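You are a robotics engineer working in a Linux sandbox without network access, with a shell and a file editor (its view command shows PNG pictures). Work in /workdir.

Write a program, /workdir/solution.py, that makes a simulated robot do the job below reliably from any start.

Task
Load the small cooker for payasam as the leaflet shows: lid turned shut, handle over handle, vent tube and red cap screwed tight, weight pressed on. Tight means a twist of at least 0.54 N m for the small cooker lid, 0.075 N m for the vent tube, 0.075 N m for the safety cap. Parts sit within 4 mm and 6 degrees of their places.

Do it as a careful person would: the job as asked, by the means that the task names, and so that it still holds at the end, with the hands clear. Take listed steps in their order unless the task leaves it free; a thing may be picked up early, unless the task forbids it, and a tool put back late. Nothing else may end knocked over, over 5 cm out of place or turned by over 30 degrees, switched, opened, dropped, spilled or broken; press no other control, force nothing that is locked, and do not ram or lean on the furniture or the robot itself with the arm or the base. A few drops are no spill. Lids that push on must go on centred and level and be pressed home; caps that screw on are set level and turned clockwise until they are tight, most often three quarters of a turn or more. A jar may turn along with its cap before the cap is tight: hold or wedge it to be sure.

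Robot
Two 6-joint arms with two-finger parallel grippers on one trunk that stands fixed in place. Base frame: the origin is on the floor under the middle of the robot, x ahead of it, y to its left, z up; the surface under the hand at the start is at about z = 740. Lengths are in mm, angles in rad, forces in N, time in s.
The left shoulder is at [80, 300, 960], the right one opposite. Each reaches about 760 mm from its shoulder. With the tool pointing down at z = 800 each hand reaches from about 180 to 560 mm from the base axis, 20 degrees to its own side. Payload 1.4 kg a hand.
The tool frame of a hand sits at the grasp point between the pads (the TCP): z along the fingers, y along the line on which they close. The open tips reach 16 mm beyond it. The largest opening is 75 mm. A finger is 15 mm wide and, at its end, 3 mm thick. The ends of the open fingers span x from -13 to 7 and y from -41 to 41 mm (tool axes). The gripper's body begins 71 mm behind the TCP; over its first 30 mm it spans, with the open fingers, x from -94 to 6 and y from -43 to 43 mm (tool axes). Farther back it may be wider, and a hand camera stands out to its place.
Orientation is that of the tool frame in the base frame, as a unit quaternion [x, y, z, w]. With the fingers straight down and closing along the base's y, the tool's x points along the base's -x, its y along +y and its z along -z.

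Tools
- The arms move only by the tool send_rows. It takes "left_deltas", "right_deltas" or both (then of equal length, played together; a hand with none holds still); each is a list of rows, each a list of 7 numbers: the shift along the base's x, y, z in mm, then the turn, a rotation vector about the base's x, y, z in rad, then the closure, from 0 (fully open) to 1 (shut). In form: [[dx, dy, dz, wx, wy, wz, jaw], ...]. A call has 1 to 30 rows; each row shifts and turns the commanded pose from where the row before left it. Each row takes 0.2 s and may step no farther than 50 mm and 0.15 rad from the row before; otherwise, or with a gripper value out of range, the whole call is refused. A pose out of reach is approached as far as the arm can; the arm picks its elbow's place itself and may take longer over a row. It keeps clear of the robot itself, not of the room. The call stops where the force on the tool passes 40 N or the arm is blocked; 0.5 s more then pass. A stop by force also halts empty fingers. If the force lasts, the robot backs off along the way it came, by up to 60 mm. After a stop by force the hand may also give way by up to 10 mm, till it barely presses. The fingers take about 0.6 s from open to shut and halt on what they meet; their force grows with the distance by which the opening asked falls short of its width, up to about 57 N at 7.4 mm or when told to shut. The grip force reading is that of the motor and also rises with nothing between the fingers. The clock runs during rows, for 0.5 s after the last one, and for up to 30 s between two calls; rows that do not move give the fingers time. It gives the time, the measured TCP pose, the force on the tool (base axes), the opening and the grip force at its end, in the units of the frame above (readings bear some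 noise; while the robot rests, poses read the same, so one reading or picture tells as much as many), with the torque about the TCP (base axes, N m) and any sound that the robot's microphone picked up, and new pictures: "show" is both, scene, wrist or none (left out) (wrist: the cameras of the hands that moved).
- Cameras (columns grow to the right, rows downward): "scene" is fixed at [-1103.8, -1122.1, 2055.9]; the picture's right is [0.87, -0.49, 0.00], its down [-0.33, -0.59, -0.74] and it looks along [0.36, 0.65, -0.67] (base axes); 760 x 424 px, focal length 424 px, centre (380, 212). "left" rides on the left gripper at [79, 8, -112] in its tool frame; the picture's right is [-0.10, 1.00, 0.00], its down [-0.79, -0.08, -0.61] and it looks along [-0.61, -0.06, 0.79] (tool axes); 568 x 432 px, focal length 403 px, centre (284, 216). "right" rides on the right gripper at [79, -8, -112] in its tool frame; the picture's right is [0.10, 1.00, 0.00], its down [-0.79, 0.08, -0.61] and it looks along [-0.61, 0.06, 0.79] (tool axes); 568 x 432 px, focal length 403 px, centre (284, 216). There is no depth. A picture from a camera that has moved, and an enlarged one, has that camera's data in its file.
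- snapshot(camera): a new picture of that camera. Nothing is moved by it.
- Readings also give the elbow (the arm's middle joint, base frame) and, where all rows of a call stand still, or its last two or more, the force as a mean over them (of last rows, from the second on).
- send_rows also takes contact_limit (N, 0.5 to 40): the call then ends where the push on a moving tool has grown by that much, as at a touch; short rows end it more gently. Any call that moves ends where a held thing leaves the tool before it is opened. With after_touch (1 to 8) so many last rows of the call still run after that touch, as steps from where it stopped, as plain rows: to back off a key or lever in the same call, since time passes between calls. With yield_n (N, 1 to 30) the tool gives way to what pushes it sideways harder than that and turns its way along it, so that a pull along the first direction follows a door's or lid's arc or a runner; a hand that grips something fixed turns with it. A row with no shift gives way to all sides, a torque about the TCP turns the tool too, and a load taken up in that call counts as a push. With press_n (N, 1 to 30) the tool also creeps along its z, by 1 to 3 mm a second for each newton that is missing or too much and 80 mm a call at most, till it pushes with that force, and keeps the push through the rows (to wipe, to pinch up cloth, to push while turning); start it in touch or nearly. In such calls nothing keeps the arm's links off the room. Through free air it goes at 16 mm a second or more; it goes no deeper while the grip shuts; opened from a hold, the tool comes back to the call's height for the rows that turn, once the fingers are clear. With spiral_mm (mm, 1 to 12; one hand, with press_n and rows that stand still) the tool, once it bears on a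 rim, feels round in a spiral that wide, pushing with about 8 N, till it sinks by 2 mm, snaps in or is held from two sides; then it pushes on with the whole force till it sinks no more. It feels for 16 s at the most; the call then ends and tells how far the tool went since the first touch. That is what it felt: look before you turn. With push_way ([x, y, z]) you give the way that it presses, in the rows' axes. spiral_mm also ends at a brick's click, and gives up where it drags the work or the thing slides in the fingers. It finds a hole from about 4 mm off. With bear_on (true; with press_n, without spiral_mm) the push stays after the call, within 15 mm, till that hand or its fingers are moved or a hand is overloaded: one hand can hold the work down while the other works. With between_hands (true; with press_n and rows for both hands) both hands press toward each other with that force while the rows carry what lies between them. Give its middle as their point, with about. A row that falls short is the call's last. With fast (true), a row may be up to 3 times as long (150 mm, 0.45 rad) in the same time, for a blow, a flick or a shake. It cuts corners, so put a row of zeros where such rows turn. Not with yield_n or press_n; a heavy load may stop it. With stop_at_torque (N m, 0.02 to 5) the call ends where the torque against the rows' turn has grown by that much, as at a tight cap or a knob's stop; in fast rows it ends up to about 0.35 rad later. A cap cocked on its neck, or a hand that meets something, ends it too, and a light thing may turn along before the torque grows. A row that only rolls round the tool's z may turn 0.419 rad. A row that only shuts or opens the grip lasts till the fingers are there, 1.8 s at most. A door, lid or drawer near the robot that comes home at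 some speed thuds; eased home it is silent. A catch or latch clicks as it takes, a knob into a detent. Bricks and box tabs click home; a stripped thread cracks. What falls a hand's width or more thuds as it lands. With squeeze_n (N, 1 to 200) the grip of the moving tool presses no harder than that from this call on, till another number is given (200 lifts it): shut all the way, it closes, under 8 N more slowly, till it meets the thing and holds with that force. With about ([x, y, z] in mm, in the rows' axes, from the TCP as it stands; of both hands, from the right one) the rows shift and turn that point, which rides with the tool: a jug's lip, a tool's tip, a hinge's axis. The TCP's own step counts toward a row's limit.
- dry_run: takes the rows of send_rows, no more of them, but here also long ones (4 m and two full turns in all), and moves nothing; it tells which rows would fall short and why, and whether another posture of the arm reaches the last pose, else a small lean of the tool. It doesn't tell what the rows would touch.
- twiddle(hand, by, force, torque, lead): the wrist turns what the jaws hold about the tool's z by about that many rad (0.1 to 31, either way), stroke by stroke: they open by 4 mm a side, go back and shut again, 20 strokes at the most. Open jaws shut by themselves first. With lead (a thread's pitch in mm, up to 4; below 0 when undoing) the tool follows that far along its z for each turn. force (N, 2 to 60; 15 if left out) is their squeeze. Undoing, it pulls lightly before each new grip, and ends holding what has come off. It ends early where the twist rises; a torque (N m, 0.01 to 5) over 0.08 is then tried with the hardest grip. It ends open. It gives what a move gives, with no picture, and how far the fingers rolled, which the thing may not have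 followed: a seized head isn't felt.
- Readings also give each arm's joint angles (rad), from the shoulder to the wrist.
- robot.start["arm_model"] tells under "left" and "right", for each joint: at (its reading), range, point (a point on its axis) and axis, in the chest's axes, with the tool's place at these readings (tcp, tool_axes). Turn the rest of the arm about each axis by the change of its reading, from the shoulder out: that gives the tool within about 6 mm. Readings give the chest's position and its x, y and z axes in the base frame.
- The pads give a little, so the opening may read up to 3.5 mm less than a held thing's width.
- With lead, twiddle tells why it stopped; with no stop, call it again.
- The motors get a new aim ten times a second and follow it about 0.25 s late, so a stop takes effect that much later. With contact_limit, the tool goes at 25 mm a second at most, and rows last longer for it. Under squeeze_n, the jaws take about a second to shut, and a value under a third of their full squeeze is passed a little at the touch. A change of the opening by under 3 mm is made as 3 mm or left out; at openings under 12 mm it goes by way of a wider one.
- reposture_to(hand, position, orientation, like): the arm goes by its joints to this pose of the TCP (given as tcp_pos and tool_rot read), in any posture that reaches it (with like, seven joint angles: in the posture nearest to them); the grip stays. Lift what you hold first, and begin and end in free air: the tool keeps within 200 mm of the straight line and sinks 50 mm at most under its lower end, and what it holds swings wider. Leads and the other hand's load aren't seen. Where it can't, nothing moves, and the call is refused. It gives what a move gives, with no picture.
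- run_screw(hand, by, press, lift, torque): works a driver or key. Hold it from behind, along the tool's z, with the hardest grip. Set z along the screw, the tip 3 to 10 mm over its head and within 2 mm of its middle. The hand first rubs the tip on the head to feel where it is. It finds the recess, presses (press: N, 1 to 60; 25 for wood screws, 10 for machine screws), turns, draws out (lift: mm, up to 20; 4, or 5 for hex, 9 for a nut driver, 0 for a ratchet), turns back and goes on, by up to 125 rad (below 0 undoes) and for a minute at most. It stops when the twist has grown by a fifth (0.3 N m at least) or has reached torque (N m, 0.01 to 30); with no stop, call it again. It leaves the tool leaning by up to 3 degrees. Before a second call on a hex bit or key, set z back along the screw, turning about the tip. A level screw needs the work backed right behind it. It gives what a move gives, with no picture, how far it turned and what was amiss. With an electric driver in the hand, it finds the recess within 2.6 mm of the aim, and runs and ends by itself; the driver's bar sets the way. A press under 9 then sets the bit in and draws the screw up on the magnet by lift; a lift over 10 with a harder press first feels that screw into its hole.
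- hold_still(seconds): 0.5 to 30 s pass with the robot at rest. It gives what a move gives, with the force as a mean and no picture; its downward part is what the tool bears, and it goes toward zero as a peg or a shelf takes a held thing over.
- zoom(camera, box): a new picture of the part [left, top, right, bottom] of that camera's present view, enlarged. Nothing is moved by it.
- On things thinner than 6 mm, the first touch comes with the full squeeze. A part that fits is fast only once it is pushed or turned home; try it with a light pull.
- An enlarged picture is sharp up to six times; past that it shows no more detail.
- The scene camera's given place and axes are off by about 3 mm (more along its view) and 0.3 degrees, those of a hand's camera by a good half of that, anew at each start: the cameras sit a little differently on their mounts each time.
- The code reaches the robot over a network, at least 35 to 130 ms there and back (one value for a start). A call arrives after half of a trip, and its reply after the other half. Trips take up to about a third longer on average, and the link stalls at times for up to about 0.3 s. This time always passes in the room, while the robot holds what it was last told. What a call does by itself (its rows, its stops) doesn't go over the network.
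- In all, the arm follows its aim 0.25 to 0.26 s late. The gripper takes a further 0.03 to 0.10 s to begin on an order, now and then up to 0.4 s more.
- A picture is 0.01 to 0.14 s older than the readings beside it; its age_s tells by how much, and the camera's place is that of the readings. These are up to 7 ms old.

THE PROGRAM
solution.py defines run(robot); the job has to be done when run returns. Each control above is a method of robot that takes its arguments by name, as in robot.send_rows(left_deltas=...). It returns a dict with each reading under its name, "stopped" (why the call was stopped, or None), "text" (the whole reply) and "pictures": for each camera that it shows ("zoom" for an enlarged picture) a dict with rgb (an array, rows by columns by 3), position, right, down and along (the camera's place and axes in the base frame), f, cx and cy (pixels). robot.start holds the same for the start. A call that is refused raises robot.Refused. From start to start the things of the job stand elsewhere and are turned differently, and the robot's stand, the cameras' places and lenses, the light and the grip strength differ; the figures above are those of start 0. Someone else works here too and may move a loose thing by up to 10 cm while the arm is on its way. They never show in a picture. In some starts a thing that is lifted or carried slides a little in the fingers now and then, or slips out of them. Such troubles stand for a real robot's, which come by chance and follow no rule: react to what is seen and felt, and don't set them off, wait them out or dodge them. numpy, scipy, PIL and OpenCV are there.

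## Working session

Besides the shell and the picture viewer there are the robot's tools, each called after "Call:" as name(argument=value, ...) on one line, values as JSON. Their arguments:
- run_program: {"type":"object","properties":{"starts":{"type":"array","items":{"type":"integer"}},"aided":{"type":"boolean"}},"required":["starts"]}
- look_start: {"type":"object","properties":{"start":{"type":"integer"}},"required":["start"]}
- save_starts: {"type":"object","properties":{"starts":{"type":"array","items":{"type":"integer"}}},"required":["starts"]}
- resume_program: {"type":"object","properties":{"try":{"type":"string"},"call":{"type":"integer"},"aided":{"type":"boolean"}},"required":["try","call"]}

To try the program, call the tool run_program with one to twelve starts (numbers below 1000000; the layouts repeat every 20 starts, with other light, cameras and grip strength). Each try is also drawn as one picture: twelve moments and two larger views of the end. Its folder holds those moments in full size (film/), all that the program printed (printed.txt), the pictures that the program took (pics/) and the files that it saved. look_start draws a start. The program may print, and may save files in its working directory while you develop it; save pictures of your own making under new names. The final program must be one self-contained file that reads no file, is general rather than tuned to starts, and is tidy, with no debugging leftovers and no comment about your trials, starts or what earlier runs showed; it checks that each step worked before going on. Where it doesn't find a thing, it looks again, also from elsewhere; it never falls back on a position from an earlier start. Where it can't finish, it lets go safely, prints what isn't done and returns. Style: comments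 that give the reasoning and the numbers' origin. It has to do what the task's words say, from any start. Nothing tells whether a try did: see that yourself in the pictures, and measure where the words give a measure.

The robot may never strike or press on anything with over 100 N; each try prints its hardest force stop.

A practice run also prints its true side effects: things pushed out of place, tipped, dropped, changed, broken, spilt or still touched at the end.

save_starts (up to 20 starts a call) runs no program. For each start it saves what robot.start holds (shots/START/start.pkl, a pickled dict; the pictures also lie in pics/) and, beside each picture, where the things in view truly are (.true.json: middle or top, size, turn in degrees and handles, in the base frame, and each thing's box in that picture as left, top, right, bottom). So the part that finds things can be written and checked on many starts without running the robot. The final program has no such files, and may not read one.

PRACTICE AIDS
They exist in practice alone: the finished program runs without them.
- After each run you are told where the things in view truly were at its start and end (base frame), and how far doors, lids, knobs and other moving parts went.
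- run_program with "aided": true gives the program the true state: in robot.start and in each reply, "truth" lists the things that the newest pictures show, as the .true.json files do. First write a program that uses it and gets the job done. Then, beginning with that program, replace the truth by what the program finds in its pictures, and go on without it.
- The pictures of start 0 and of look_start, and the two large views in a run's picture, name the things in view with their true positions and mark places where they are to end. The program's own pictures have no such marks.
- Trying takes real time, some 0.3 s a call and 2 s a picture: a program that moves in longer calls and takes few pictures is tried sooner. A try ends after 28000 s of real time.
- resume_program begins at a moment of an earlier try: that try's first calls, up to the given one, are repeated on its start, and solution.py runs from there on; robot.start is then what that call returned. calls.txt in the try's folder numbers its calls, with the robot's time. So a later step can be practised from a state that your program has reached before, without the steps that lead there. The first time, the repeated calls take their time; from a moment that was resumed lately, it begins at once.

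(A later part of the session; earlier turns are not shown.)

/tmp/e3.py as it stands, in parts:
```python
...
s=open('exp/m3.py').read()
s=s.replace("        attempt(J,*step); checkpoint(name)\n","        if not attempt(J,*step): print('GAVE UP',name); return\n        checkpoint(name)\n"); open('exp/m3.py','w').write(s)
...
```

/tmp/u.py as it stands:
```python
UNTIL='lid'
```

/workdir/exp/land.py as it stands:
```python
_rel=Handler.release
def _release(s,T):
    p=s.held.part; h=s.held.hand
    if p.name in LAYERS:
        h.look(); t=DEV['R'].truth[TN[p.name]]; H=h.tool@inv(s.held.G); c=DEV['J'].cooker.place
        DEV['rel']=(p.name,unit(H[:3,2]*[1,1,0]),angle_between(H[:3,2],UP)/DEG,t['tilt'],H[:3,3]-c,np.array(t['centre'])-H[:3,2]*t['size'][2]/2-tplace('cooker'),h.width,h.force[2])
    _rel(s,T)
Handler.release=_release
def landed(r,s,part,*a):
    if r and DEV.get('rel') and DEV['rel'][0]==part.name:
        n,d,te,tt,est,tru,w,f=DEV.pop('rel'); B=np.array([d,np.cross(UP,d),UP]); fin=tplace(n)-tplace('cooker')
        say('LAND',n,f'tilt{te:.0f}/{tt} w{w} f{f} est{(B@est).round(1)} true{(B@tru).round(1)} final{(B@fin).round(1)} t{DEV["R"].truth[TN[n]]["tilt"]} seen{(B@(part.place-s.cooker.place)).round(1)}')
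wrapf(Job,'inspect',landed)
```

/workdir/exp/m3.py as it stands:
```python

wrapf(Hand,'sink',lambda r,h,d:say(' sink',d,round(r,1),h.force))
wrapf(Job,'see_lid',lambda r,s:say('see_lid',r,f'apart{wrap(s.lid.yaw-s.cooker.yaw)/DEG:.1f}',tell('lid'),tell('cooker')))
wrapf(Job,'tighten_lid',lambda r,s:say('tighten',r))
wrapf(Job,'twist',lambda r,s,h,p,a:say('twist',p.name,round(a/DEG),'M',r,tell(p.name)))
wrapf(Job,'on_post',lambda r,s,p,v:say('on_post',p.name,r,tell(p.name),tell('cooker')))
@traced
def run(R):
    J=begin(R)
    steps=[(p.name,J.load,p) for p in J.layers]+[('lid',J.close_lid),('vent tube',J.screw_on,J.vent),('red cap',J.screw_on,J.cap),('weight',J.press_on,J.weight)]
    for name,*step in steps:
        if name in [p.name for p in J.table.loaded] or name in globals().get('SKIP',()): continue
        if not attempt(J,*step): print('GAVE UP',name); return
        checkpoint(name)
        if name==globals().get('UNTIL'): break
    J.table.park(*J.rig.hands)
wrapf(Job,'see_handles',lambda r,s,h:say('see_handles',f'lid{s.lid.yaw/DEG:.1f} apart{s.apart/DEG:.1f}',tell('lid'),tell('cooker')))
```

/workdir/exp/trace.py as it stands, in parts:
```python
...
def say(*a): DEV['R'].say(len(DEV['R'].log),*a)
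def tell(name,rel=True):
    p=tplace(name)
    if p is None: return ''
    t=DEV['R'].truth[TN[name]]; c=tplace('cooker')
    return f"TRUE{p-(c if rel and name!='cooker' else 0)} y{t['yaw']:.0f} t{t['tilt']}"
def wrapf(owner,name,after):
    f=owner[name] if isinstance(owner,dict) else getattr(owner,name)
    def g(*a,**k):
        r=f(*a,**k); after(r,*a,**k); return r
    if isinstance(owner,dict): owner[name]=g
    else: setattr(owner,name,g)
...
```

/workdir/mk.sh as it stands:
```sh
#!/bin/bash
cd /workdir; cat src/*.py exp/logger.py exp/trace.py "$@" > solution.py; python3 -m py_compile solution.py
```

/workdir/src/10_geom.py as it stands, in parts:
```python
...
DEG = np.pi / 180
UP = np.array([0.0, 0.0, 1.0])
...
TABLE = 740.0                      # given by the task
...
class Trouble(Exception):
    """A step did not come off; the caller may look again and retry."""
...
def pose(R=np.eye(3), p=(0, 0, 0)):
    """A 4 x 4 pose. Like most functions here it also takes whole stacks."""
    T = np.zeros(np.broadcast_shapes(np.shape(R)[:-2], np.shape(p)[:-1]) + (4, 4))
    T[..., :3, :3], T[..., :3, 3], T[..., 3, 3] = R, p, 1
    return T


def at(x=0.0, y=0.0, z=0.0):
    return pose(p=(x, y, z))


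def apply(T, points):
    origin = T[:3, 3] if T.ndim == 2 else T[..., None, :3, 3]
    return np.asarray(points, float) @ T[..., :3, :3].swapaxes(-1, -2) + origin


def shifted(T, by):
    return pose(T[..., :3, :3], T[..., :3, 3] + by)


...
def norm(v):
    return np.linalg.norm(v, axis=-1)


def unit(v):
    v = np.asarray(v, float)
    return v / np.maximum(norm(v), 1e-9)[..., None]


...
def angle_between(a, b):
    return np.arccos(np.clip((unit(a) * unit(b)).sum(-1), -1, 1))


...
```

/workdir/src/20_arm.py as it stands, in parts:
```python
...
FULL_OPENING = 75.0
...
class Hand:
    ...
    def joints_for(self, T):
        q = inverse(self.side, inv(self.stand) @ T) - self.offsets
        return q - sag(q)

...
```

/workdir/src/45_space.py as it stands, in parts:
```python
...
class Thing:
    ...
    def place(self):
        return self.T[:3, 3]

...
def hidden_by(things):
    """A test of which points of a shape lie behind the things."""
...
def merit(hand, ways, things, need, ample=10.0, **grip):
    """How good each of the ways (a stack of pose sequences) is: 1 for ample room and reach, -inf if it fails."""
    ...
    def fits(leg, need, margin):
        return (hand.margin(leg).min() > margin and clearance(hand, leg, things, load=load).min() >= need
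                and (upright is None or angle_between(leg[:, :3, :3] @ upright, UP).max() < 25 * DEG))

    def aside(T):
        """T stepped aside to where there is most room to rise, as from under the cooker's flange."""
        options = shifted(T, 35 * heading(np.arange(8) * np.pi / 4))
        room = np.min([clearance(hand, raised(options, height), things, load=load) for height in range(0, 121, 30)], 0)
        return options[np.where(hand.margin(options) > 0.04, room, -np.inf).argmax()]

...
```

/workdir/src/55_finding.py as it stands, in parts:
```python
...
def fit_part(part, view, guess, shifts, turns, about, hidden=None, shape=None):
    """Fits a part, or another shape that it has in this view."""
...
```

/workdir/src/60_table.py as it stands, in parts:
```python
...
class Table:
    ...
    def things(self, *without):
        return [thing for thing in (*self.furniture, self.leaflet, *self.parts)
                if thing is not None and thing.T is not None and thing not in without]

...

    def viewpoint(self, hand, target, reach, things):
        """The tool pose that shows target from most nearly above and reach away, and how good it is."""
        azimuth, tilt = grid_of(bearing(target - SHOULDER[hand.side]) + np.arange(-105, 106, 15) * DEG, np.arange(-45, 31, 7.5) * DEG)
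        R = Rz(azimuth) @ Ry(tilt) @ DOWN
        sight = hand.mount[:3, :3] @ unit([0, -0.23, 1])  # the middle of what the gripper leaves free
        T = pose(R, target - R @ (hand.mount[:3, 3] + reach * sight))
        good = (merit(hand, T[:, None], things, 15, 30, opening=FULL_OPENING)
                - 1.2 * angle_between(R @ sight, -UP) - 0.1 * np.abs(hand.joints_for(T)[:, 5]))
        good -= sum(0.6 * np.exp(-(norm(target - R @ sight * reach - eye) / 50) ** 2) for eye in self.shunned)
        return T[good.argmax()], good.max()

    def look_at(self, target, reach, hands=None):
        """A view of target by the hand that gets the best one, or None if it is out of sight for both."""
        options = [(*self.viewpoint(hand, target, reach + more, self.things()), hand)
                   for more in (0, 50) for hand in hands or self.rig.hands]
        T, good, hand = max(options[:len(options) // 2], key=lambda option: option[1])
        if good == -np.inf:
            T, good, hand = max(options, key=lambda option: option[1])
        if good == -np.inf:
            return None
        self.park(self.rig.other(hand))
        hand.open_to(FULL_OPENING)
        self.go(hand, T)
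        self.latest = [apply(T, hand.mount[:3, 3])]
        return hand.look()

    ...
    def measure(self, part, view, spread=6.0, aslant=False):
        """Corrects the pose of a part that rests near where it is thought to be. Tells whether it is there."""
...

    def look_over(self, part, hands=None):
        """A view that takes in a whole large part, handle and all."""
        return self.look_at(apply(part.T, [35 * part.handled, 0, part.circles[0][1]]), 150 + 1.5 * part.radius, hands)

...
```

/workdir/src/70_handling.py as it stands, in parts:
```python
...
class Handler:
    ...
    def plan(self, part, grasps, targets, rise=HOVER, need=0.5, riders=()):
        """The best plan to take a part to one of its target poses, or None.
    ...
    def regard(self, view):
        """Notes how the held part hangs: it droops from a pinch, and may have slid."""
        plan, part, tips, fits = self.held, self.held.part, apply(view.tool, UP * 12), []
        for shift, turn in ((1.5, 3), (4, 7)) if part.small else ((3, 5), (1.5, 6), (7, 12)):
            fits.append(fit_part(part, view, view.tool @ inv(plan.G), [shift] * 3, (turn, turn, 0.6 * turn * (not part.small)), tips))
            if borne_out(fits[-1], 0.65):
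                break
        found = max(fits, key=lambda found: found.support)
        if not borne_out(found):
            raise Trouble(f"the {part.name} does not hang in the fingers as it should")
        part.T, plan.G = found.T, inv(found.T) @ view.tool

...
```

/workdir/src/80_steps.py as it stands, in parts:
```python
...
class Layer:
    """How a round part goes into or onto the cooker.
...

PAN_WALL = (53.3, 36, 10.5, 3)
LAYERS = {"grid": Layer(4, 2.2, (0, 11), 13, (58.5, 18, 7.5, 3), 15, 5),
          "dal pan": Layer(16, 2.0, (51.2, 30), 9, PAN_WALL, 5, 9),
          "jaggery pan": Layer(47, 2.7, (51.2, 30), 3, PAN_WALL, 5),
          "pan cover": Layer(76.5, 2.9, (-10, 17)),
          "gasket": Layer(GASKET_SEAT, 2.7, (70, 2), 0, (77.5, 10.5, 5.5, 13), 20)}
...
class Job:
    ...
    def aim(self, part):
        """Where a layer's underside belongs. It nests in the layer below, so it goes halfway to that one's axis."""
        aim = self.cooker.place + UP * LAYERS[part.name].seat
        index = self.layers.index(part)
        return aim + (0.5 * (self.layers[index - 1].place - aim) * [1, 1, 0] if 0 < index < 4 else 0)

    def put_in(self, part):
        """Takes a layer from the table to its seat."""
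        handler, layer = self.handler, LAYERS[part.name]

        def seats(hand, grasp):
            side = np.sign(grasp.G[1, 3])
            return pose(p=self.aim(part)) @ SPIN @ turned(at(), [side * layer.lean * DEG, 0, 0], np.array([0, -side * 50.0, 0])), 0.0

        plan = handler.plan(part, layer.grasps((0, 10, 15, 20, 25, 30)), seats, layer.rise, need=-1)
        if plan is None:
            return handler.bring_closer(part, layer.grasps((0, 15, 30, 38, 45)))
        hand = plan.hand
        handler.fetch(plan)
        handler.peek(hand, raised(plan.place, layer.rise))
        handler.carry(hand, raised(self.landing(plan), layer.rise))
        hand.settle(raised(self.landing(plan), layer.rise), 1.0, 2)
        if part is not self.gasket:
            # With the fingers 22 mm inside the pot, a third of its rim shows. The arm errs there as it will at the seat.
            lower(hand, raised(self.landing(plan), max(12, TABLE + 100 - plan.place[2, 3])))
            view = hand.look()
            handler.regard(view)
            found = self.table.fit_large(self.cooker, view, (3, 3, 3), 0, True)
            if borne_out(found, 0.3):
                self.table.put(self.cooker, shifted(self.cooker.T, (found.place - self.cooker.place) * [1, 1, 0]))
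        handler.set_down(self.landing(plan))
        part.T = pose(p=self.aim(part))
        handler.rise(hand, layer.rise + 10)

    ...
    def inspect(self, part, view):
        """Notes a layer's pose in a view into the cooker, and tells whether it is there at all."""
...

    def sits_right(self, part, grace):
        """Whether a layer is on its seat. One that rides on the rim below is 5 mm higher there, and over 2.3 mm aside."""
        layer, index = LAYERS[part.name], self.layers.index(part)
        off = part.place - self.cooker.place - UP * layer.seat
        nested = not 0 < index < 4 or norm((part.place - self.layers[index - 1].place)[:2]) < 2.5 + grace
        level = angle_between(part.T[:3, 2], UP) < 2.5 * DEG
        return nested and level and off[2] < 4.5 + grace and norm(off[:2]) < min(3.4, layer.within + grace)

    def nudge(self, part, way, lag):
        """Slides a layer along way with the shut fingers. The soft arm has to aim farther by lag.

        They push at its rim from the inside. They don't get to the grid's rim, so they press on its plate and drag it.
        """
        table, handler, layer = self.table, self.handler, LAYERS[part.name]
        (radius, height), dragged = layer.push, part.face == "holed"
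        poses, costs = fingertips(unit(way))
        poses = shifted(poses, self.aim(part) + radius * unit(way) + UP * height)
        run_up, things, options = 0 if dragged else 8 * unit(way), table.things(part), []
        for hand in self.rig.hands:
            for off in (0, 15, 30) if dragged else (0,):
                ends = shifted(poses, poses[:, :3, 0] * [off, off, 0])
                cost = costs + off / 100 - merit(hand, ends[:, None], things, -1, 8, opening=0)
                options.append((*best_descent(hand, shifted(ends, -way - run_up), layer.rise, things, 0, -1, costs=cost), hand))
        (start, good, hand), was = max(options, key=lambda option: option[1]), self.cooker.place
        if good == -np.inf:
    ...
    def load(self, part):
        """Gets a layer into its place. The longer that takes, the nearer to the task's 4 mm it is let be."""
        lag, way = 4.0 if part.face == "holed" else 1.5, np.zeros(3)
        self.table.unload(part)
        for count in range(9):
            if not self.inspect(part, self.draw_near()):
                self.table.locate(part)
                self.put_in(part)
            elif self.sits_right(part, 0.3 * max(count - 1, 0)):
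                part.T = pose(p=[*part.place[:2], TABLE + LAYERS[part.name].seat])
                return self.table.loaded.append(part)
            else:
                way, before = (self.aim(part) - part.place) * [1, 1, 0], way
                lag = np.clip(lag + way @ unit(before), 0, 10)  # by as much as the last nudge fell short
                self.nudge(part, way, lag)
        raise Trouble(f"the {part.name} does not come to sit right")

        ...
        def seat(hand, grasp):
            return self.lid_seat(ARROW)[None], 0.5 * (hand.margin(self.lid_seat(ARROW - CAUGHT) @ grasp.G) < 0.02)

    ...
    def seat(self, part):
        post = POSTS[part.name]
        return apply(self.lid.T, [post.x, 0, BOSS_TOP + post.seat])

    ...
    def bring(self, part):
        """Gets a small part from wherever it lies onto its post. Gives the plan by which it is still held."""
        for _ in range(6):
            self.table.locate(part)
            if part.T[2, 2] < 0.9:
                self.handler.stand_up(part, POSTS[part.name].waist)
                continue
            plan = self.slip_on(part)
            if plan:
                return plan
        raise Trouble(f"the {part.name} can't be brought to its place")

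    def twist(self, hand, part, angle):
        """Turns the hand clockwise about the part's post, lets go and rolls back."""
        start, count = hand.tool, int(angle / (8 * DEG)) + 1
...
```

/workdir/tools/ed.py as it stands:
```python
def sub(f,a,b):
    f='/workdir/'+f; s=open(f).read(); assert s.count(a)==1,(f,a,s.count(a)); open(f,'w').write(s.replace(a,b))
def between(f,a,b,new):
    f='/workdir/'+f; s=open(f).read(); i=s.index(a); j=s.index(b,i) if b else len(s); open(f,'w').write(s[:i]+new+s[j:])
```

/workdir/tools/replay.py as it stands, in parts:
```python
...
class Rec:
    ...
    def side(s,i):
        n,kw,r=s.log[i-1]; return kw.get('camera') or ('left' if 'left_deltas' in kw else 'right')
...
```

```bash
cd /workdir && python3 - <<'EOF'
import sys; sys.path.insert(0,'tools')
from ed import *
f='src/70_handling.py'
sub(f,'''            fits.append(fit_part(part, view, view.tool @ inv(plan.G), [shift] * 3, (turn, turn, 0.6 * turn * (not part.small)), tips))
''','''            turns = (turn, turn, 0.6 * turn * (not part.small))
            fits.append(fit_part(part, view, view.tool @ inv(plan.G), [shift] * 3, turns, tips, hidden_by([self.table.cooker])))
''')
f='src/60_table.py'
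sub(f,'''    def viewpoint(self, hand, target, reach, things):
        """The tool pose that shows target from most nearly above and reach away, and how good it is."""''','''    def viewpoint(self, hand, target, reach, slant):
        """The tool pose that shows target from reach away and as nearly as may be at slant to the vertical, and how good it is."""''')
sub(f,'''        good = (merit(hand, T[:, None], things, 15, 30, opening=FULL_OPENING)
                - 1.2 * angle_between(R @ sight, -UP) - 0.1 * np.abs(hand.joints_for(T)[:, 5]))''','''        good = (merit(hand, T[:, None], self.things(), 15, 30, opening=FULL_OPENING)
                - 1.2 * np.abs(angle_between(R @ sight, -UP) - slant) - 0.1 * np.abs(hand.joints_for(T)[:, 5]))''')
sub(f,'''    def look_at(self, target, reach, hands=None):''','''    def look_at(self, target, reach, slant=0.0):''')
sub(f,'''        options = [(*self.viewpoint(hand, target, reach + more, self.things()), hand)
                   for more in (0, 50) for hand in hands or self.rig.hands]''','''        options = [(*self.viewpoint(hand, target, reach + more, slant), hand) for more in (0, 50) for hand in self.rig.hands]''')
sub(f,'''    def look_over(self, part, hands=None):''','''    def look_over(self, part):''')
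sub(f,'''150 + 1.5 * part.radius, hands)''','''150 + 1.5 * part.radius)''')
f='src/80_steps.py'
between(f,'''    def sits_right(self, part, grace):''','''    def nudge(self''','''    def see_tilt(self, part):
        """Inspects a layer from aslant as well. From straight above, its rim looks round at any small tilt."""
        table, cooker = self.table, self.cooker
        off, view = part.place - cooker.place, table.look_at(part.middle, 250, 32 * DEG)
        if not (view and table.measure(cooker, view, aslant=True) and self.inspect(part, view)):
            raise Trouble(f"the {part.name} is not where it was")
        part.T = shifted(part.T, (cooker.place + off - part.place) * [0.5, 0.5, 0])

    def way_to_go(self, part, grace):
        """The way by which a layer has yet to slide, or None if it is on its seat.

        One that rides on the rim below is 5 mm higher there, and over 2.3 mm aside. It has to go toward its low side.
        For the jaggery pan that is a tilt of 3 to 5 degrees, of which the cautious fit shows half.
        """
        layer, index, level = LAYERS[part.name], self.layers.index(part), 2.5
        if part.face == "brown":
            self.see_tilt(part)
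            level = 1.5 + 0.6 * grace
        off, way = part.place - self.cooker.place - UP * layer.seat, (self.aim(part) - part.place) * [1, 1, 0]
        if angle_between(part.T[:3, 2], UP) > level * DEG:
            return way + 2 * unit(part.T[:3, 2] * [1, 1, 0])
        nested = not 0 < index < 4 or norm((part.place - self.layers[index - 1].place)[:2]) < 2.5 + grace
        return None if nested and off[2] < 4.5 + grace and norm(off[:2]) < min(3.2, layer.within + grace) else way

''')
sub(f,'''        poses = shifted(poses, self.aim(part) + radius * unit(way) + UP * height)''','''        poses = shifted(poses, [*part.place[:2], TABLE + layer.seat + height] + way + radius * unit(way))''')
between(f,'''            elif self.sits_right(part, 0.3''','''        raise Trouble(f"the {part.name} does not come to sit right")''','''                continue
            way, before = self.way_to_go(part, 0.25 * max(count - 1, 0)), way
            if way is None:
                part.T = pose(p=[*part.place[:2], TABLE + LAYERS[part.name].seat])
                return self.table.loaded.append(part)
            lag = np.clip(lag + way @ unit(before), 0, 10)  # by as much as the last nudge fell short
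            self.nudge(part, way, lag)
''')
sub(f,'(53.3, 36, 10.5, 3)\nLAYERS','(53.3, 36, 10.5, 3)\nLAYERS')
sub(f,'Layer(47, 2.7,','Layer(47, 2.4,'); sub(f,'Layer(76.5, 2.9,','Layer(76.5, 2.6,')
EOF
grep -n "viewpoint\|look_over\|look_at(\|sits_right" src/*.py exp/trace.py exp/logger.py tools/*.py | cut -c1-170; cat exp/trace.py
```

```text
src/60_table.py:67:    def viewpoint(self, hand, target, reach, slant):
src/60_table.py:78:    def look_at(self, target, reach, slant=0.0):
src/60_table.py:80:        options = [(*self.viewpoint(hand, target, reach + more, slant), hand) for more in (0, 50) for hand in self.rig.hands]
src/60_table.py:171:        view = self.look_at(place, 190)
src/60_table.py:233:    def look_over(self, part):
src/60_table.py:235:        return self.look_at(apply(part.T, [35 * part.handled, 0, part.circles[0][1]]), 150 + 1.5 * part.radius)
src/60_table.py:242:                self.spot_small(list(filter(None, [self.look_at(last, 280)])))
src/60_table.py:250:                view = part.T is not None and self.look_over(part)
src/80_steps.py:175:        off, view = part.place - cooker.place, table.look_at(part.middle, 250, 32 * DEG)
src/80_steps.py:262:        view = lid in table.loaded and table.look_over(lid)


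import traceback, inspect as _inspect
TN={'cooker':'small cooker','grid':'cooker grid','dal pan':'dal pan','jaggery pan':'jaggery pan','pan cover':'pan cover','gasket':'rubber gasket','lid':'small cooker lid','vent tube':'vent tube','red cap':'safety cap','weight':'whistle weight'}
DEV={}
def tplace(name):
    t=DEV['R'].truth.get(TN[name])
    if t is None: return None
    c=np.array(t['centre'],float)
    return c-{'cooker':42.7,'lid':48}.get(name,0)*heading(t['yaw']*DEG)-UP*(t['size'][2]/2 if name not in('vent tube','red cap','weight') else 0)
def say(*a): DEV['R'].say(len(DEV['R'].log),*a)
def tell(name,rel=True):
    p=tplace(name)
    if p is None: return ''
    t=DEV['R'].truth[TN[name]]; c=tplace('cooker')
    return f"TRUE{p-(c if rel and name!='cooker' else 0)} y{t['yaw']:.0f} t{t['tilt']}"
def wrapf(owner,name,after):
    f=owner[name] if isinstance(owner,dict) else getattr(owner,name)
    def g(*a,**k):
        r=f(*a,**k); after(r,*a,**k); return r
    if isinstance(owner,dict): owner[name]=g
    else: setattr(owner,name,g)
def who(shape):
    return next((p.name for p in DEV['J'].table.parts if shape in(p.shape,p.slim)),{'holes':'grid'}.get(shape.__qualname__.split('.')[0],shape.__name__))
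def after_fit(r,shape,views,guess,*a,**k):
    caller=_inspect.stack()[2].function
    k=2
    while caller in('g','<lambda>','<genexpr>','fit_part','fit_turned','<dictcomp>','<listcomp>'): k+=1; caller=_inspect.stack()[k].function
    if caller in('find_large','calibrate_mount','find_small') or r.support<.3 and 'covered' in str(shape): return
    n=who(shape); e=''
    if n in TN and tplace(n) is not None:
        p=next(p for p in DEV['J'].table.parts if p.name==n); e=f"err{(apply(r.T,UP*p.height/2) if p.small else r.place)-tplace(n)}"
    say(' fit',caller,n,views[0].hand.side[0],f's{r.support:.2f} n{r.count} d{r.place-guess[:3,3]} tilt{angle_between(r.T[:3,2],UP)/DEG:.1f}',e)
    DEV['fits'].append((len(DEV['R'].log),n,r.T,guess,views[0].camera,r.support))
wrapf(globals(),'fit',after_fit)
wrapf(globals(),'fit_holes',lambda r,v,g,*a:after_fit(r,holes,[v],g))
def holes(): pass
wrapf(globals(),'find_small',lambda r,part,*a:say(' small',part.name,*((f's{r.support:.2f} n{r.count} tilt{angle_between(r.T[:3,2],UP)/DEG:.0f}','err',None if tplace(part.name) is None else apply(r.T,UP*part.height/2)-tplace(part.name)) if r else ())))
wrapf(globals(),'find_large',lambda r,part,*a:say(' large',part.name,r and f's{r.support:.2f} err{None if tplace(part.name) is None else r.place-tplace(part.name)}'))
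wrapf(globals(),'calibrate',lambda r,*a:say('calib',round(r[1],2)))
wrapf(globals(),'lower',lambda r,h,*a:say(' lower',round(r,1),h.force))
wrapf(Hand,'grip',lambda r,h,*a:say(' grip',r,h.force))
wrapf(Handler,'plan',lambda r,s,part,*a,**k:say('plan',part.name,r and f'{r.hand.side} {r.good:.2f} pick{r.pick[:3,3].round()} z{r.pick[:3,2]} place{r.place[:3,3].round()} z{r.place[:3,2]} w{r.grasp.width}'))
wrapf(Job,'inspect',lambda r,s,part,*a:say('inspect',part.name,r,*((part.place-s.cooker.place,tell(part.name)) if r else ())))
_Tinit=Trouble.__init__
def _ti(s,*a): _Tinit(s,*a); say('TROUBLE',*a)
Trouble.__init__=_ti
_Jinit=Job.__init__
def _ji(s,robot): _Jinit(s,robot); DEV['J']=s
Job.__init__=_ji
def state_of(J):
    t=J.table
    return dict(cal=[(h.offsets,h.stand,h.mount,h.drift,h.jaw) for h in J.rig.hands],T=[p.T for p in t.parts],loaded=[p.name for p in t.loaded],trays=t.trays,top=t.top,
        leaflet=t.leaflet and (t.leaflet.solids[0].low,t.leaflet.solids[0].high,t.leaflet.T))
def checkpoint(name):
    DEV['cp'][name]=(len(DEV['R'].log),pickle.dumps(state_of(DEV['J']))); say('CHECKPOINT',name)
def begin(R):
    J=Job(R); t=J.table
    if 'STATE' not in globals():
        attempt(J,t.survey); checkpoint('survey'); return J
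    s=pickle.loads(STATE)
    for h,c in zip(J.rig.hands,s['cal']): h.offsets,h.stand,h.mount,h.drift,h.jaw=c; h.look()
    for p,T in zip(t.parts,s['T']): p.T=T
    t.loaded=[p for n in s['loaded'] for p in t.parts if p.name==n]; t.trays=s['trays']; t.top=s['top']
    t.furniture=[Thing("tray", TRAY_SOLIDS, pose(Rz(yaw), (x, y, TABLE))) for x, y, yaw in t.trays]
    if s['leaflet']: t.leaflet=Thing('leaflet',[Box(*np.array(s['leaflet'][:2]).T)],s['leaflet'][2])
    return J
def traced(main):
    def run(robot):
        R=DEV['R']=Logged(robot); DEV['fits']=[]; DEV['cp']={}
        try: main(R)
        except Exception as e:
            R.say('CRASH',traceback.format_exc().replace('\n','\n# ')); print('CRASH',repr(e)[:150])
        J=DEV['J']; R.save(dict(fits=DEV['fits'],cp=DEV['cp'],cal=[[h.offsets,h.stand,h.mount] for h in J.rig.hands]))
    return run
wrapf(Job,'nudge',lambda r,s,p,w,l:say('nudged',p.name,w[:2],f'lag{l:.1f}',tell(p.name)))
```

```bash
cd /workdir && python3 - <<'EOF'
import sys; sys.path.insert(0,'tools')
from ed import *
f='src/80_steps.py'
sub(f,'''        if not (view and table.measure(cooker, view, aslant=True) and self.inspect(part, view)):
            raise Trouble(f"the {part.name} is not where it was")
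        part.T = shifted(part.T, (cooker.place + off - part.place) * [0.5, 0.5, 0])
''','''        seen = view and table.measure(cooker, view, aslant=True) and self.inspect(part, view)
        part.T = shifted(part.T, (cooker.place + off - part.place) * ([0.5, 0.5, 0] if seen else 1))  # the mean of both looks
''')
EOF
cat >> exp/trace.py <<'EOF'
wrapf(Job,'see_tilt',lambda r,s,p:say('see_tilt',f'a{angle_between(apply(s.table.latest[0] if False else at(),s.table.latest[0])-p.middle,UP)/DEG:.0f} est{angle_between(p.T[:3,2],UP)/DEG:.1f}',p.T[:2,2],p.place-s.cooker.place,tell(p.name)))
EOF
sed -i 's/apply(s.table.latest\[0\] if False else at(),s.table.latest\[0\])/s.table.latest[0]/' exp/trace.py
echo "UNTIL='gasket'" > /tmp/u.py; ./mk.sh exp/land.py /tmp/u.py exp/m3.py; cat last.sh
```

```text
#!/bin/bash
# last.sh RUN [from] [count] [width]
cd /workdir; grep '^#' runs/$1/log.txt | sed 's/  */ /g; s/\[ /[/g; s/ \]/]/g; s/^# //' | awk -v a=${2:-0} '$1+0>=a || $1!~/^[0-9]/' | head -${3:-80} | cut -c1-${4:-150}
```

Call:
run_program(starts=[140,141,142,143,144,145,146,147], aided=true)

```text
start 140: the program ran to its end; ended at 213 s after 90 calls; force stops 0; side effects: sc grid is still touched; picture: runs/053_start140/film.png
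truly, at the start (base frame, mm): small cooker middle [395.0, -180.0, 801.0], turned 180.0 degrees; cooker grid middle [454.0, 11.0, 753.0], turned 84.0 degrees; dal pan middle [310.0, -365.0, 762.0], turned 90.0 degrees; jaggery pan middle [460.0, -365.0, 762.0], turned 90.0 degrees; pan cover middle [295.0, 29.0, 757.0], turned 84.0 degrees; rubber gasket middle [439.0, -609.0, 749.0], turned -110.0 degrees; small cooker lid middle [397.0, 215.0, 769.0], turned -96.0 degrees; vent tube middle [561.0, -339.0, 750.0], turned 65.0 degrees; safety cap middle [418.0, -455.0, 751.0], turned -110.0 degrees; whistle weight middle [222.0, -461.0, 752.0], turned 89.0 degrees; green tray middle [390.0, 159.0, 746.0], turned -96.0 degrees; green tray middle [385.0, -505.0, 746.0], turned -90.0 degrees; cooker leaflet middle [702.0, -187.0, 873.0], turned -93.0 degrees
truly, at the end (base frame, mm): small cooker middle [307.0, -116.0, 801.0], turned 140.0 degrees; cooker grid middle [342.0, -144.0, 915.0], turned 109.0 degrees; dal pan middle [310.0, -365.0, 762.0], turned 90.0 degrees; jaggery pan middle [460.0, -365.0, 762.0], turned 90.0 degrees; pan cover middle [295.0, 29.0, 757.0], turned 84.0 degrees; rubber gasket middle [439.0, -609.0, 749.0], turned -110.0 degrees; small cooker lid middle [397.0, 215.0, 769.0], turned -96.0 degrees; vent tube middle [561.0, -339.0, 750.0], turned 65.0 degrees; safety cap middle [418.0, -455.0, 751.0], turned -110.0 degrees; whistle weight middle [222.0, -461.0, 752.0], turned 89.0 degrees; green tray middle [390.0, 159.0, 746.0], turned -96.0 degrees; cooker leaflet middle [702.0, -187.0, 873.0], turned -93.0 degrees
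CRASH AttributeError("'Job' object has no attribute 'gasket'")

start 141: the program ran to its end; ended at 223 s after 95 calls; force stops 0; side effects: sc grid is still touched; picture: runs/053_start141/film.png
truly, at the start (base frame, mm): small cooker middle [495.0, -180.0, 801.0], turned -180.0 degrees; cooker grid middle [583.0, 10.0, 753.0], turned 86.0 degrees; dal pan middle [434.0, -368.0, 762.0], turned 92.0 degrees; jaggery pan middle [583.0, -362.0, 762.0], turned 92.0 degrees; pan cover middle [441.0, 6.0, 758.0], turned -5.0 degrees; rubber gasket middle [517.0, -605.0, 749.0], turned 92.0 degrees; small cooker lid middle [518.0, 212.0, 769.0], turned -94.0 degrees; vent tube middle [639.0, -457.0, 754.0], turned -116.0 degrees; safety cap middle [424.0, -448.0, 751.0], turned -3.0 degrees; whistle weight middle [402.0, -534.0, 756.0], turned 28.0 degrees; green tray middle [513.0, 156.0, 746.0], turned -94.0 degrees; green tray middle [513.0, -505.0, 746.0], turned -88.0 degrees
truly, at the end (base frame, mm): small cooker middle [337.0, -113.0, 801.0], turned 141.0 degrees; cooker grid middle [370.0, -143.0, 919.0], turned 19.0 degrees; dal pan middle [434.0, -368.0, 762.0], turned 92.0 degrees; jaggery pan middle [583.0, -362.0, 762.0], turned 92.0 degrees; rubber gasket middle [517.0, -605.0, 749.0], turned 92.0 degrees; small cooker lid middle [518.0, 212.0, 769.0], turned -94.0 degrees; vent tube middle [639.0, -457.0, 754.0], turned -116.0 degrees; safety cap middle [424.0, -448.0, 751.0], turned -3.0 degrees; whistle weight middle [402.0, -534.0, 756.0], turned 28.0 degrees; green tray middle [513.0, -505.0, 746.0], turned -88.0 degrees; green tray middle [513.0, 156.0, 746.0], turned -94.0 degrees; cooker leaflet middle [807.0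, -188.0, 873.0], turned -88.0 degrees
CRASH AttributeError("'Job' object has no attribute 'gasket'")

start 142: the program ran to its end; ended at 257 s after 114 calls; force stops 0; side effects: sc grid is still touched; picture: runs/053_start142/film.png
truly, at the start (base frame, mm): small cooker middle [445.0, -130.0, 801.0], turned -180.0 degrees; cooker grid middle [549.0, 56.0, 753.0], turned 91.0 degrees; dal pan middle [360.0, -315.0, 762.0], turned 90.0 degrees; jaggery pan middle [497.0, -302.0, 762.0], turned 90.0 degrees; pan cover middle [374.0, 56.0, 758.0], turned -30.0 degrees; rubber gasket middle [467.0, -560.0, 749.0], turned 90.0 degrees; small cooker lid middle [437.0, 308.0, 769.0], turned 144.0 degrees; vent tube middle [616.0, -338.0, 750.0], turned -80.0 degrees; safety cap middle [346.0, -500.0, 751.0], turned 104.0 degrees; whistle weight middle [373.0, -424.0, 756.0], turned -143.0 degrees; green tray middle [435.0, -455.0, 746.0], turned -90.0 degrees; green tray middle [467.0, 195.0, 746.0], turned -89.0 degrees
truly, at the end (base frame, mm): small cooker middle [305.0, -85.0, 801.0], turned 141.0 degrees; cooker grid middle [335.0, -114.0, 917.0], turned 63.0 degrees; dal pan middle [360.0, -315.0, 762.0], turned 90.0 degrees; jaggery pan middle [497.0, -302.0, 762.0], turned 90.0 degrees; rubber gasket middle [467.0, -560.0, 749.0], turned 90.0 degrees; small cooker lid middle [437.0, 308.0, 769.0], turned 144.0 degrees; vent tube middle [616.0, -338.0, 750.0], turned -80.0 degrees; safety cap middle [346.0, -500.0, 751.0], turned 104.0 degrees; whistle weight middle [373.0, -424.0, 756.0], turned -143.0 degrees; green tray middle [435.0, -455.0, 746.0], turned -90.0 degrees; green tray middle [467.0, 195.0, 746.0], turned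 -89.0 degrees; cooker leaflet middle [748.0, -206.0, 873.0], turned -90.0 degrees
Trouble: the left hand was stopped on its way (stopped in row 3 (left hand): the held thing left the tool; the commanded pose is now the measured one).
CRASH AttributeError("'Job' object has no attribute 'gasket'")

start 143: the program ran to its end; ended at 205 s after 91 calls; force stops 0; side effects: sc grid is still touched; picture: runs/053_start143/film.png
truly, at the start (base frame, mm): small cooker middle [445.0, -80.0, 801.0], turned -180.0 degrees; cooker grid middle [535.0, 119.0, 753.0], turned 87.0 degrees; dal pan middle [358.0, -262.0, 762.0], turned 90.0 degrees; jaggery pan middle [508.0, -261.0, 762.0], turned 90.0 degrees; pan cover middle [376.0, 129.0, 757.0], turned 87.0 degrees; rubber gasket middle [435.0, -501.0, 749.0], turned 90.0 degrees; small cooker lid middle [467.0, 321.0, 769.0], turned -93.0 degrees; vent tube middle [561.0, -349.0, 754.0], turned 112.0 degrees; safety cap middle [485.0, -382.0, 751.0], turned 134.0 degrees; whistle weight middle [389.0, -383.0, 756.0], turned -176.0 degrees; green tray middle [434.0, -401.0, 746.0], turned -90.0 degrees; green tray middle [464.0, 264.0, 746.0], turned -93.0 degrees
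truly, at the end (base frame, mm): small cooker middle [313.0, -46.0, 801.0], turned 139.0 degrees; cooker grid middle [347.0, -79.0, 916.0], turned 79.0 degrees; dal pan middle [358.0, -262.0, 762.0], turned 90.0 degrees; jaggery pan middle [508.0, -261.0, 762.0], turned 90.0 degrees; pan cover middle [376.0, 129.0, 757.0], turned 87.0 degrees; rubber gasket middle [435.0, -501.0, 749.0], turned 90.0 degrees; small cooker lid middle [467.0, 321.0, 769.0], turned -93.0 degrees; vent tube middle [561.0, -349.0, 754.0], turned 112.0 degrees; safety cap middle [485.0, -382.0, 751.0], turned 134.0 degrees; whistle weight middle [389.0, -383.0, 756.0], turned -176.0 degrees; green tray middle [434.0, -401.0, 746.0], turned -90.0 degrees; green tray middle [464.0, 264.0, 746.0], turned -93.0 degrees; cooker leaflet middle [752.0, -59.0, 873.0], turned -92.0 degrees
CRASH AttributeError("'Job' object has no attribute 'gasket'")

start 144: the program ran to its end; ended at 226 s after 95 calls; force stops 0; side effects: sc grid is still touched; picture: runs/053_start144/film.png
truly, at the start (base frame, mm): small cooker middle [483.0, -162.0, 801.0], turned 180.0 degrees; cooker grid middle [550.0, 33.0, 753.0], turned 92.0 degrees; dal pan middle [410.0, -365.0, 762.0], turned 90.0 degrees; jaggery pan middle [560.0, -365.0, 762.0], turned 90.0 degrees; pan cover middle [390.0, 29.0, 757.0], turned 92.0 degrees; rubber gasket middle [485.0, -605.0, 749.0], turned 90.0 degrees; small cooker lid middle [464.0, 228.0, 769.0], turned -88.0 degrees; vent tube middle [718.0, -436.0, 750.0], turned 152.0 degrees; safety cap middle [353.0, -445.0, 751.0], turned -99.0 degrees; whistle weight middle [421.0, -466.0, 756.0], turned -176.0 degrees; green tray middle [466.0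, 171.0, 746.0], turned -88.0 degrees; green tray middle [485.0, -505.0, 746.0], turned -90.0 degrees
truly, at the end (base frame, mm): small cooker middle [342.0, -112.0, 801.0], turned 140.0 degrees; cooker grid middle [375.0, -138.0, 919.0], turned 1.0 degrees; dal pan middle [410.0, -365.0, 762.0], turned 90.0 degrees; jaggery pan middle [560.0, -365.0, 762.0], turned 90.0 degrees; rubber gasket middle [485.0, -605.0, 749.0], turned 90.0 degrees; small cooker lid middle [464.0, 228.0, 769.0], turned -88.0 degrees; vent tube middle [718.0, -436.0, 750.0], turned 152.0 degrees; safety cap middle [353.0, -445.0, 751.0], turned -99.0 degrees; whistle weight middle [421.0, -466.0, 756.0], turned -176.0 degrees; green tray middle [466.0, 171.0, 746.0], turned -88.0 degrees; cooker leaflet middle [806.0, -129.0, 873.0], turned -76.0 degrees
CRASH AttributeError("'Job' object has no attribute 'gasket'")

start 145: the program ran to its end; ended at 259 s after 106 calls; force stops 0; side effects: sc grid is still touched; picture: runs/053_start145/film.png
truly, at the start (base frame, mm): small cooker middle [475.0, -120.0, 801.0], turned 0.0 degrees; cooker grid middle [510.0, 59.0, 753.0], turned 88.0 degrees; dal pan middle [364.0, -331.0, 762.0], turned -1.0 degrees; jaggery pan middle [502.0, -315.0, 762.0], turned 91.0 degrees; pan cover middle [350.0, 66.0, 757.0], turned 88.0 degrees; rubber gasket middle [429.0, -556.0, 749.0], turned 91.0 degrees; small cooker lid middle [446.0, 304.0, 769.0], turned 145.0 degrees; vent tube middle [616.0, -420.0, 750.0], turned -162.0 degrees; safety cap middle [319.0, -492.0, 751.0], turned -170.0 degrees; whistle weight middle [467.0, -426.0, 756.0], turned -108.0 degrees; green tray middle [436.0, 203.0, 746.0], turned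 -92.0 degrees; green tray middle [428.0, -456.0, 746.0], turned -89.0 degrees
truly, at the end (base frame, mm): small cooker middle [303.0, -63.0, 801.0], turned 138.0 degrees; cooker grid middle [335.0, -96.0, 916.0], turned 81.0 degrees; dal pan middle [364.0, -331.0, 762.0], turned -1.0 degrees; jaggery pan middle [502.0, -315.0, 762.0], turned 91.0 degrees; pan cover middle [350.0, 66.0, 757.0], turned 88.0 degrees; rubber gasket middle [429.0, -556.0, 749.0], turned 91.0 degrees; small cooker lid middle [446.0, 304.0, 769.0], turned 145.0 degrees; vent tube middle [616.0, -420.0, 750.0], turned -162.0 degrees; safety cap middle [319.0, -492.0, 751.0], turned -170.0 degrees; whistle weight middle [467.0, -426.0, 756.0], turned -108.0 degrees; green tray middle [428.0, -456.0, 746.0], turned -89.0 degrees; green tray middle [436.0, 203.0, 746.0], turned -92.0 degrees; cooker leaflet middle [751.0, -63.0, 873.0], turned -94.0 degrees
Trouble: the cooker is not where it was.
CRASH AttributeError("'Job' object has no attribute 'gasket'")

start 146: the program ran to its end; ended at 434 s after 199 calls; force stops 0; side effects: sc grid is still touched; picture: runs/053_start146/film.png
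truly, at the start (base frame, mm): small cooker middle [420.0, -177.0, 801.0], turned 178.0 degrees; cooker grid middle [522.0, 6.0, 753.0], turned 91.0 degrees; dal pan middle [360.0, -365.0, 762.0], turned 90.0 degrees; jaggery pan middle [510.0, -365.0, 762.0], turned 90.0 degrees; pan cover middle [362.0, 3.0, 757.0], turned 91.0 degrees; rubber gasket middle [435.0, -605.0, 749.0], turned 90.0 degrees; small cooker lid middle [437.0, 202.0, 769.0], turned -89.0 degrees; vent tube middle [567.0, -447.0, 754.0], turned 124.0 degrees; safety cap middle [383.0, -451.0, 751.0], turned -130.0 degrees; whistle weight middle [271.0, -458.0, 752.0], turned 80.0 degrees; green tray middle [439.0, 145.0, 746.0], turned -89.0 degrees; green tray middle [435.0, -505.0, 746.0], turned -90.0 degrees
truly, at the end (base frame, mm): small cooker middle [306.0, -133.0, 801.0], turned 142.0 degrees; cooker grid middle [343.0, -158.0, 921.0], turned 71.0 degrees; dal pan middle [360.0, -365.0, 762.0], turned 90.0 degrees; jaggery pan middle [510.0, -365.0, 762.0], turned 90.0 degrees; pan cover middle [362.0, 3.0, 757.0], turned 91.0 degrees; rubber gasket middle [435.0, -605.0, 749.0], turned 90.0 degrees; small cooker lid middle [437.0, 202.0, 769.0], turned -89.0 degrees; vent tube middle [567.0, -447.0, 754.0], turned 124.0 degrees; safety cap middle [383.0, -451.0, 751.0], turned -130.0 degrees; whistle weight middle [271.0, -458.0, 752.0], turned 80.0 degrees; green tray middle [439.0, 145.0, 746.0], turned -89.0 degrees; green tray middle [435.0, -505.0, 746.0], turned -90.0 degrees
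Trouble: the grid slipped out of the fingers.
Trouble: the right hand was stopped on its way (stopped in row 5 (right hand): the held thing left the tool; the commanded pose is now the measured one).
CRASH AttributeError("'Job' object has no attribute 'gasket'")

start 147: the program ran to its end; ended at 242 s after 105 calls; force stops 0; side effects: sc grid is still touched; picture: runs/053_start147/film.png
truly, at the start (base frame, mm): small cooker middle [497.0, -124.0, 801.0], turned -174.0 degrees; cooker grid middle [574.0, 73.0, 753.0], turned 85.0 degrees; dal pan middle [410.0, -315.0, 762.0], turned 90.0 degrees; jaggery pan middle [560.0, -315.0, 762.0], turned 90.0 degrees; pan cover middle [414.0, 87.0, 757.0], turned 85.0 degrees; rubber gasket middle [544.0, -556.0, 749.0], turned -3.0 degrees; small cooker lid middle [511.0, 276.0, 769.0], turned -95.0 degrees; vent tube middle [607.0, -403.0, 754.0], turned -72.0 degrees; safety cap middle [515.0, -439.0, 751.0], turned 170.0 degrees; whistle weight middle [392.0, -513.0, 756.0], turned -59.0 degrees; green tray middle [485.0, -455.0, 746.0], turned -90.0 degrees; green tray middle [506.0, 220.0, 746.0], turned -95.0 degrees
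truly, at the end (base frame, mm): small cooker middle [340.0, -42.0, 801.0], turned 141.0 degrees; cooker grid middle [371.0, -73.0, 918.0], turned 47.0 degrees; dal pan middle [410.0, -315.0, 762.0], turned 90.0 degrees; jaggery pan middle [560.0, -315.0, 762.0], turned 90.0 degrees; pan cover middle [414.0, 87.0, 757.0], turned 85.0 degrees; rubber gasket middle [544.0, -556.0, 749.0], turned -3.0 degrees; small cooker lid middle [511.0, 276.0, 769.0], turned -95.0 degrees; vent tube middle [607.0, -403.0, 754.0], turned -72.0 degrees; safety cap middle [515.0, -439.0, 751.0], turned 170.0 degrees; whistle weight middle [392.0, -513.0, 756.0], turned -59.0 degrees; green tray middle [485.0, -455.0, 746.0], turned -90.0 degrees; green tray middle [506.0, 220.0, 746.0], turned -95.0 degrees
Trouble: the cooker is not where it was.
CRASH AttributeError("'Job' object has no attribute 'gasket'")
```

```bash
cd /workdir && sed -i 's/if part is not self.gasket:/if part is not self.table.gasket:/' src/80_steps.py && ./mk.sh exp/land.py /tmp/u.py exp/m3.py && grep -n "self.table.gasket" src/80_steps.py; cat /tmp/u.py
```

```text
140:        if part is not self.table.gasket:
UNTIL='gasket'
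```

Call:
run_program(starts=[140,141], aided=true)

```text
start 140: the program ran to its end; ended at 668 s after 309 calls; force stops 0; side effects: none; picture: runs/054_start140/film.png
truly, at the start (base frame, mm): small cooker middle [395.0, -180.0, 801.0], turned 180.0 degrees; cooker grid middle [454.0, 11.0, 753.0], turned 84.0 degrees; dal pan middle [310.0, -365.0, 762.0], turned 90.0 degrees; jaggery pan middle [460.0, -365.0, 762.0], turned 90.0 degrees; pan cover middle [295.0, 29.0, 757.0], turned 84.0 degrees; rubber gasket middle [439.0, -609.0, 749.0], turned -110.0 degrees; small cooker lid middle [397.0, 215.0, 769.0], turned -96.0 degrees; vent tube middle [561.0, -339.0, 750.0], turned 65.0 degrees; safety cap middle [418.0, -455.0, 751.0], turned -110.0 degrees; whistle weight middle [222.0, -461.0, 752.0], turned 89.0 degrees; green tray middle [390.0, 159.0, 746.0], turned -96.0 degrees; green tray middle [385.0, -505.0, 746.0], turned -90.0 degrees; cooker leaflet middle [702.0, -187.0, 873.0], turned -93.0 degrees
truly, at the end (base frame, mm): small cooker middle [308.0, -115.0, 801.0], turned 140.0 degrees; jaggery pan middle [339.0, -143.0, 805.0], turned -180.0 degrees; pan cover middle [339.0, -144.0, 829.0], turned 84.0 degrees; rubber gasket middle [341.0, -144.0, 861.0], turned 0.0 degrees; small cooker lid middle [397.0, 215.0, 769.0], turned -96.0 degrees; vent tube middle [561.0, -339.0, 750.0], turned 65.0 degrees; safety cap middle [418.0, -455.0, 751.0], turned -110.0 degrees; whistle weight middle [222.0, -461.0, 752.0], turned 89.0 degrees; green tray middle [385.0, -505.0, 746.0], turned -90.0 degrees; green tray middle [390.0, 159.0, 746.0], turned -96.0 degrees
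Trouble: the fingers did not close on the grid as they should.

start 141: the program ran to its end; ended at 914 s after 413 calls; force stops 0; side effects: none; picture: runs/054_start141/film.png
truly, at the start (base frame, mm): small cooker middle [495.0, -180.0, 801.0], turned -180.0 degrees; cooker grid middle [583.0, 10.0, 753.0], turned 86.0 degrees; dal pan middle [434.0, -368.0, 762.0], turned 92.0 degrees; jaggery pan middle [583.0, -362.0, 762.0], turned 92.0 degrees; pan cover middle [441.0, 6.0, 758.0], turned -5.0 degrees; rubber gasket middle [517.0, -605.0, 749.0], turned 92.0 degrees; small cooker lid middle [518.0, 212.0, 769.0], turned -94.0 degrees; vent tube middle [639.0, -457.0, 754.0], turned -116.0 degrees; safety cap middle [424.0, -448.0, 751.0], turned -3.0 degrees; whistle weight middle [402.0, -534.0, 756.0], turned 28.0 degrees; green tray middle [513.0, 156.0, 746.0], turned -94.0 degrees; green tray middle [513.0, -505.0, 746.0], turned -88.0 degrees
truly, at the end (base frame, mm): small cooker middle [336.0, -109.0, 801.0], turned 140.0 degrees; dal pan middle [370.0, -136.0, 774.0], turned 78.0 degrees; rubber gasket middle [370.0, -137.0, 861.0], turned -130.0 degrees; small cooker lid middle [518.0, 212.0, 769.0], turned -94.0 degrees; vent tube middle [637.0, -456.0, 754.0], turned 155.0 degrees; safety cap middle [424.0, -448.0, 751.0], turned -3.0 degrees; whistle weight middle [401.0, -531.0, 757.0], turned 118.0 degrees; green tray middle [513.0, -505.0, 746.0], turned -88.0 degrees; green tray middle [513.0, 156.0, 746.0], turned -94.0 degrees
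Trouble: the grid slipped out of the fingers.
Trouble: the grid slipped out of the fingers.
```

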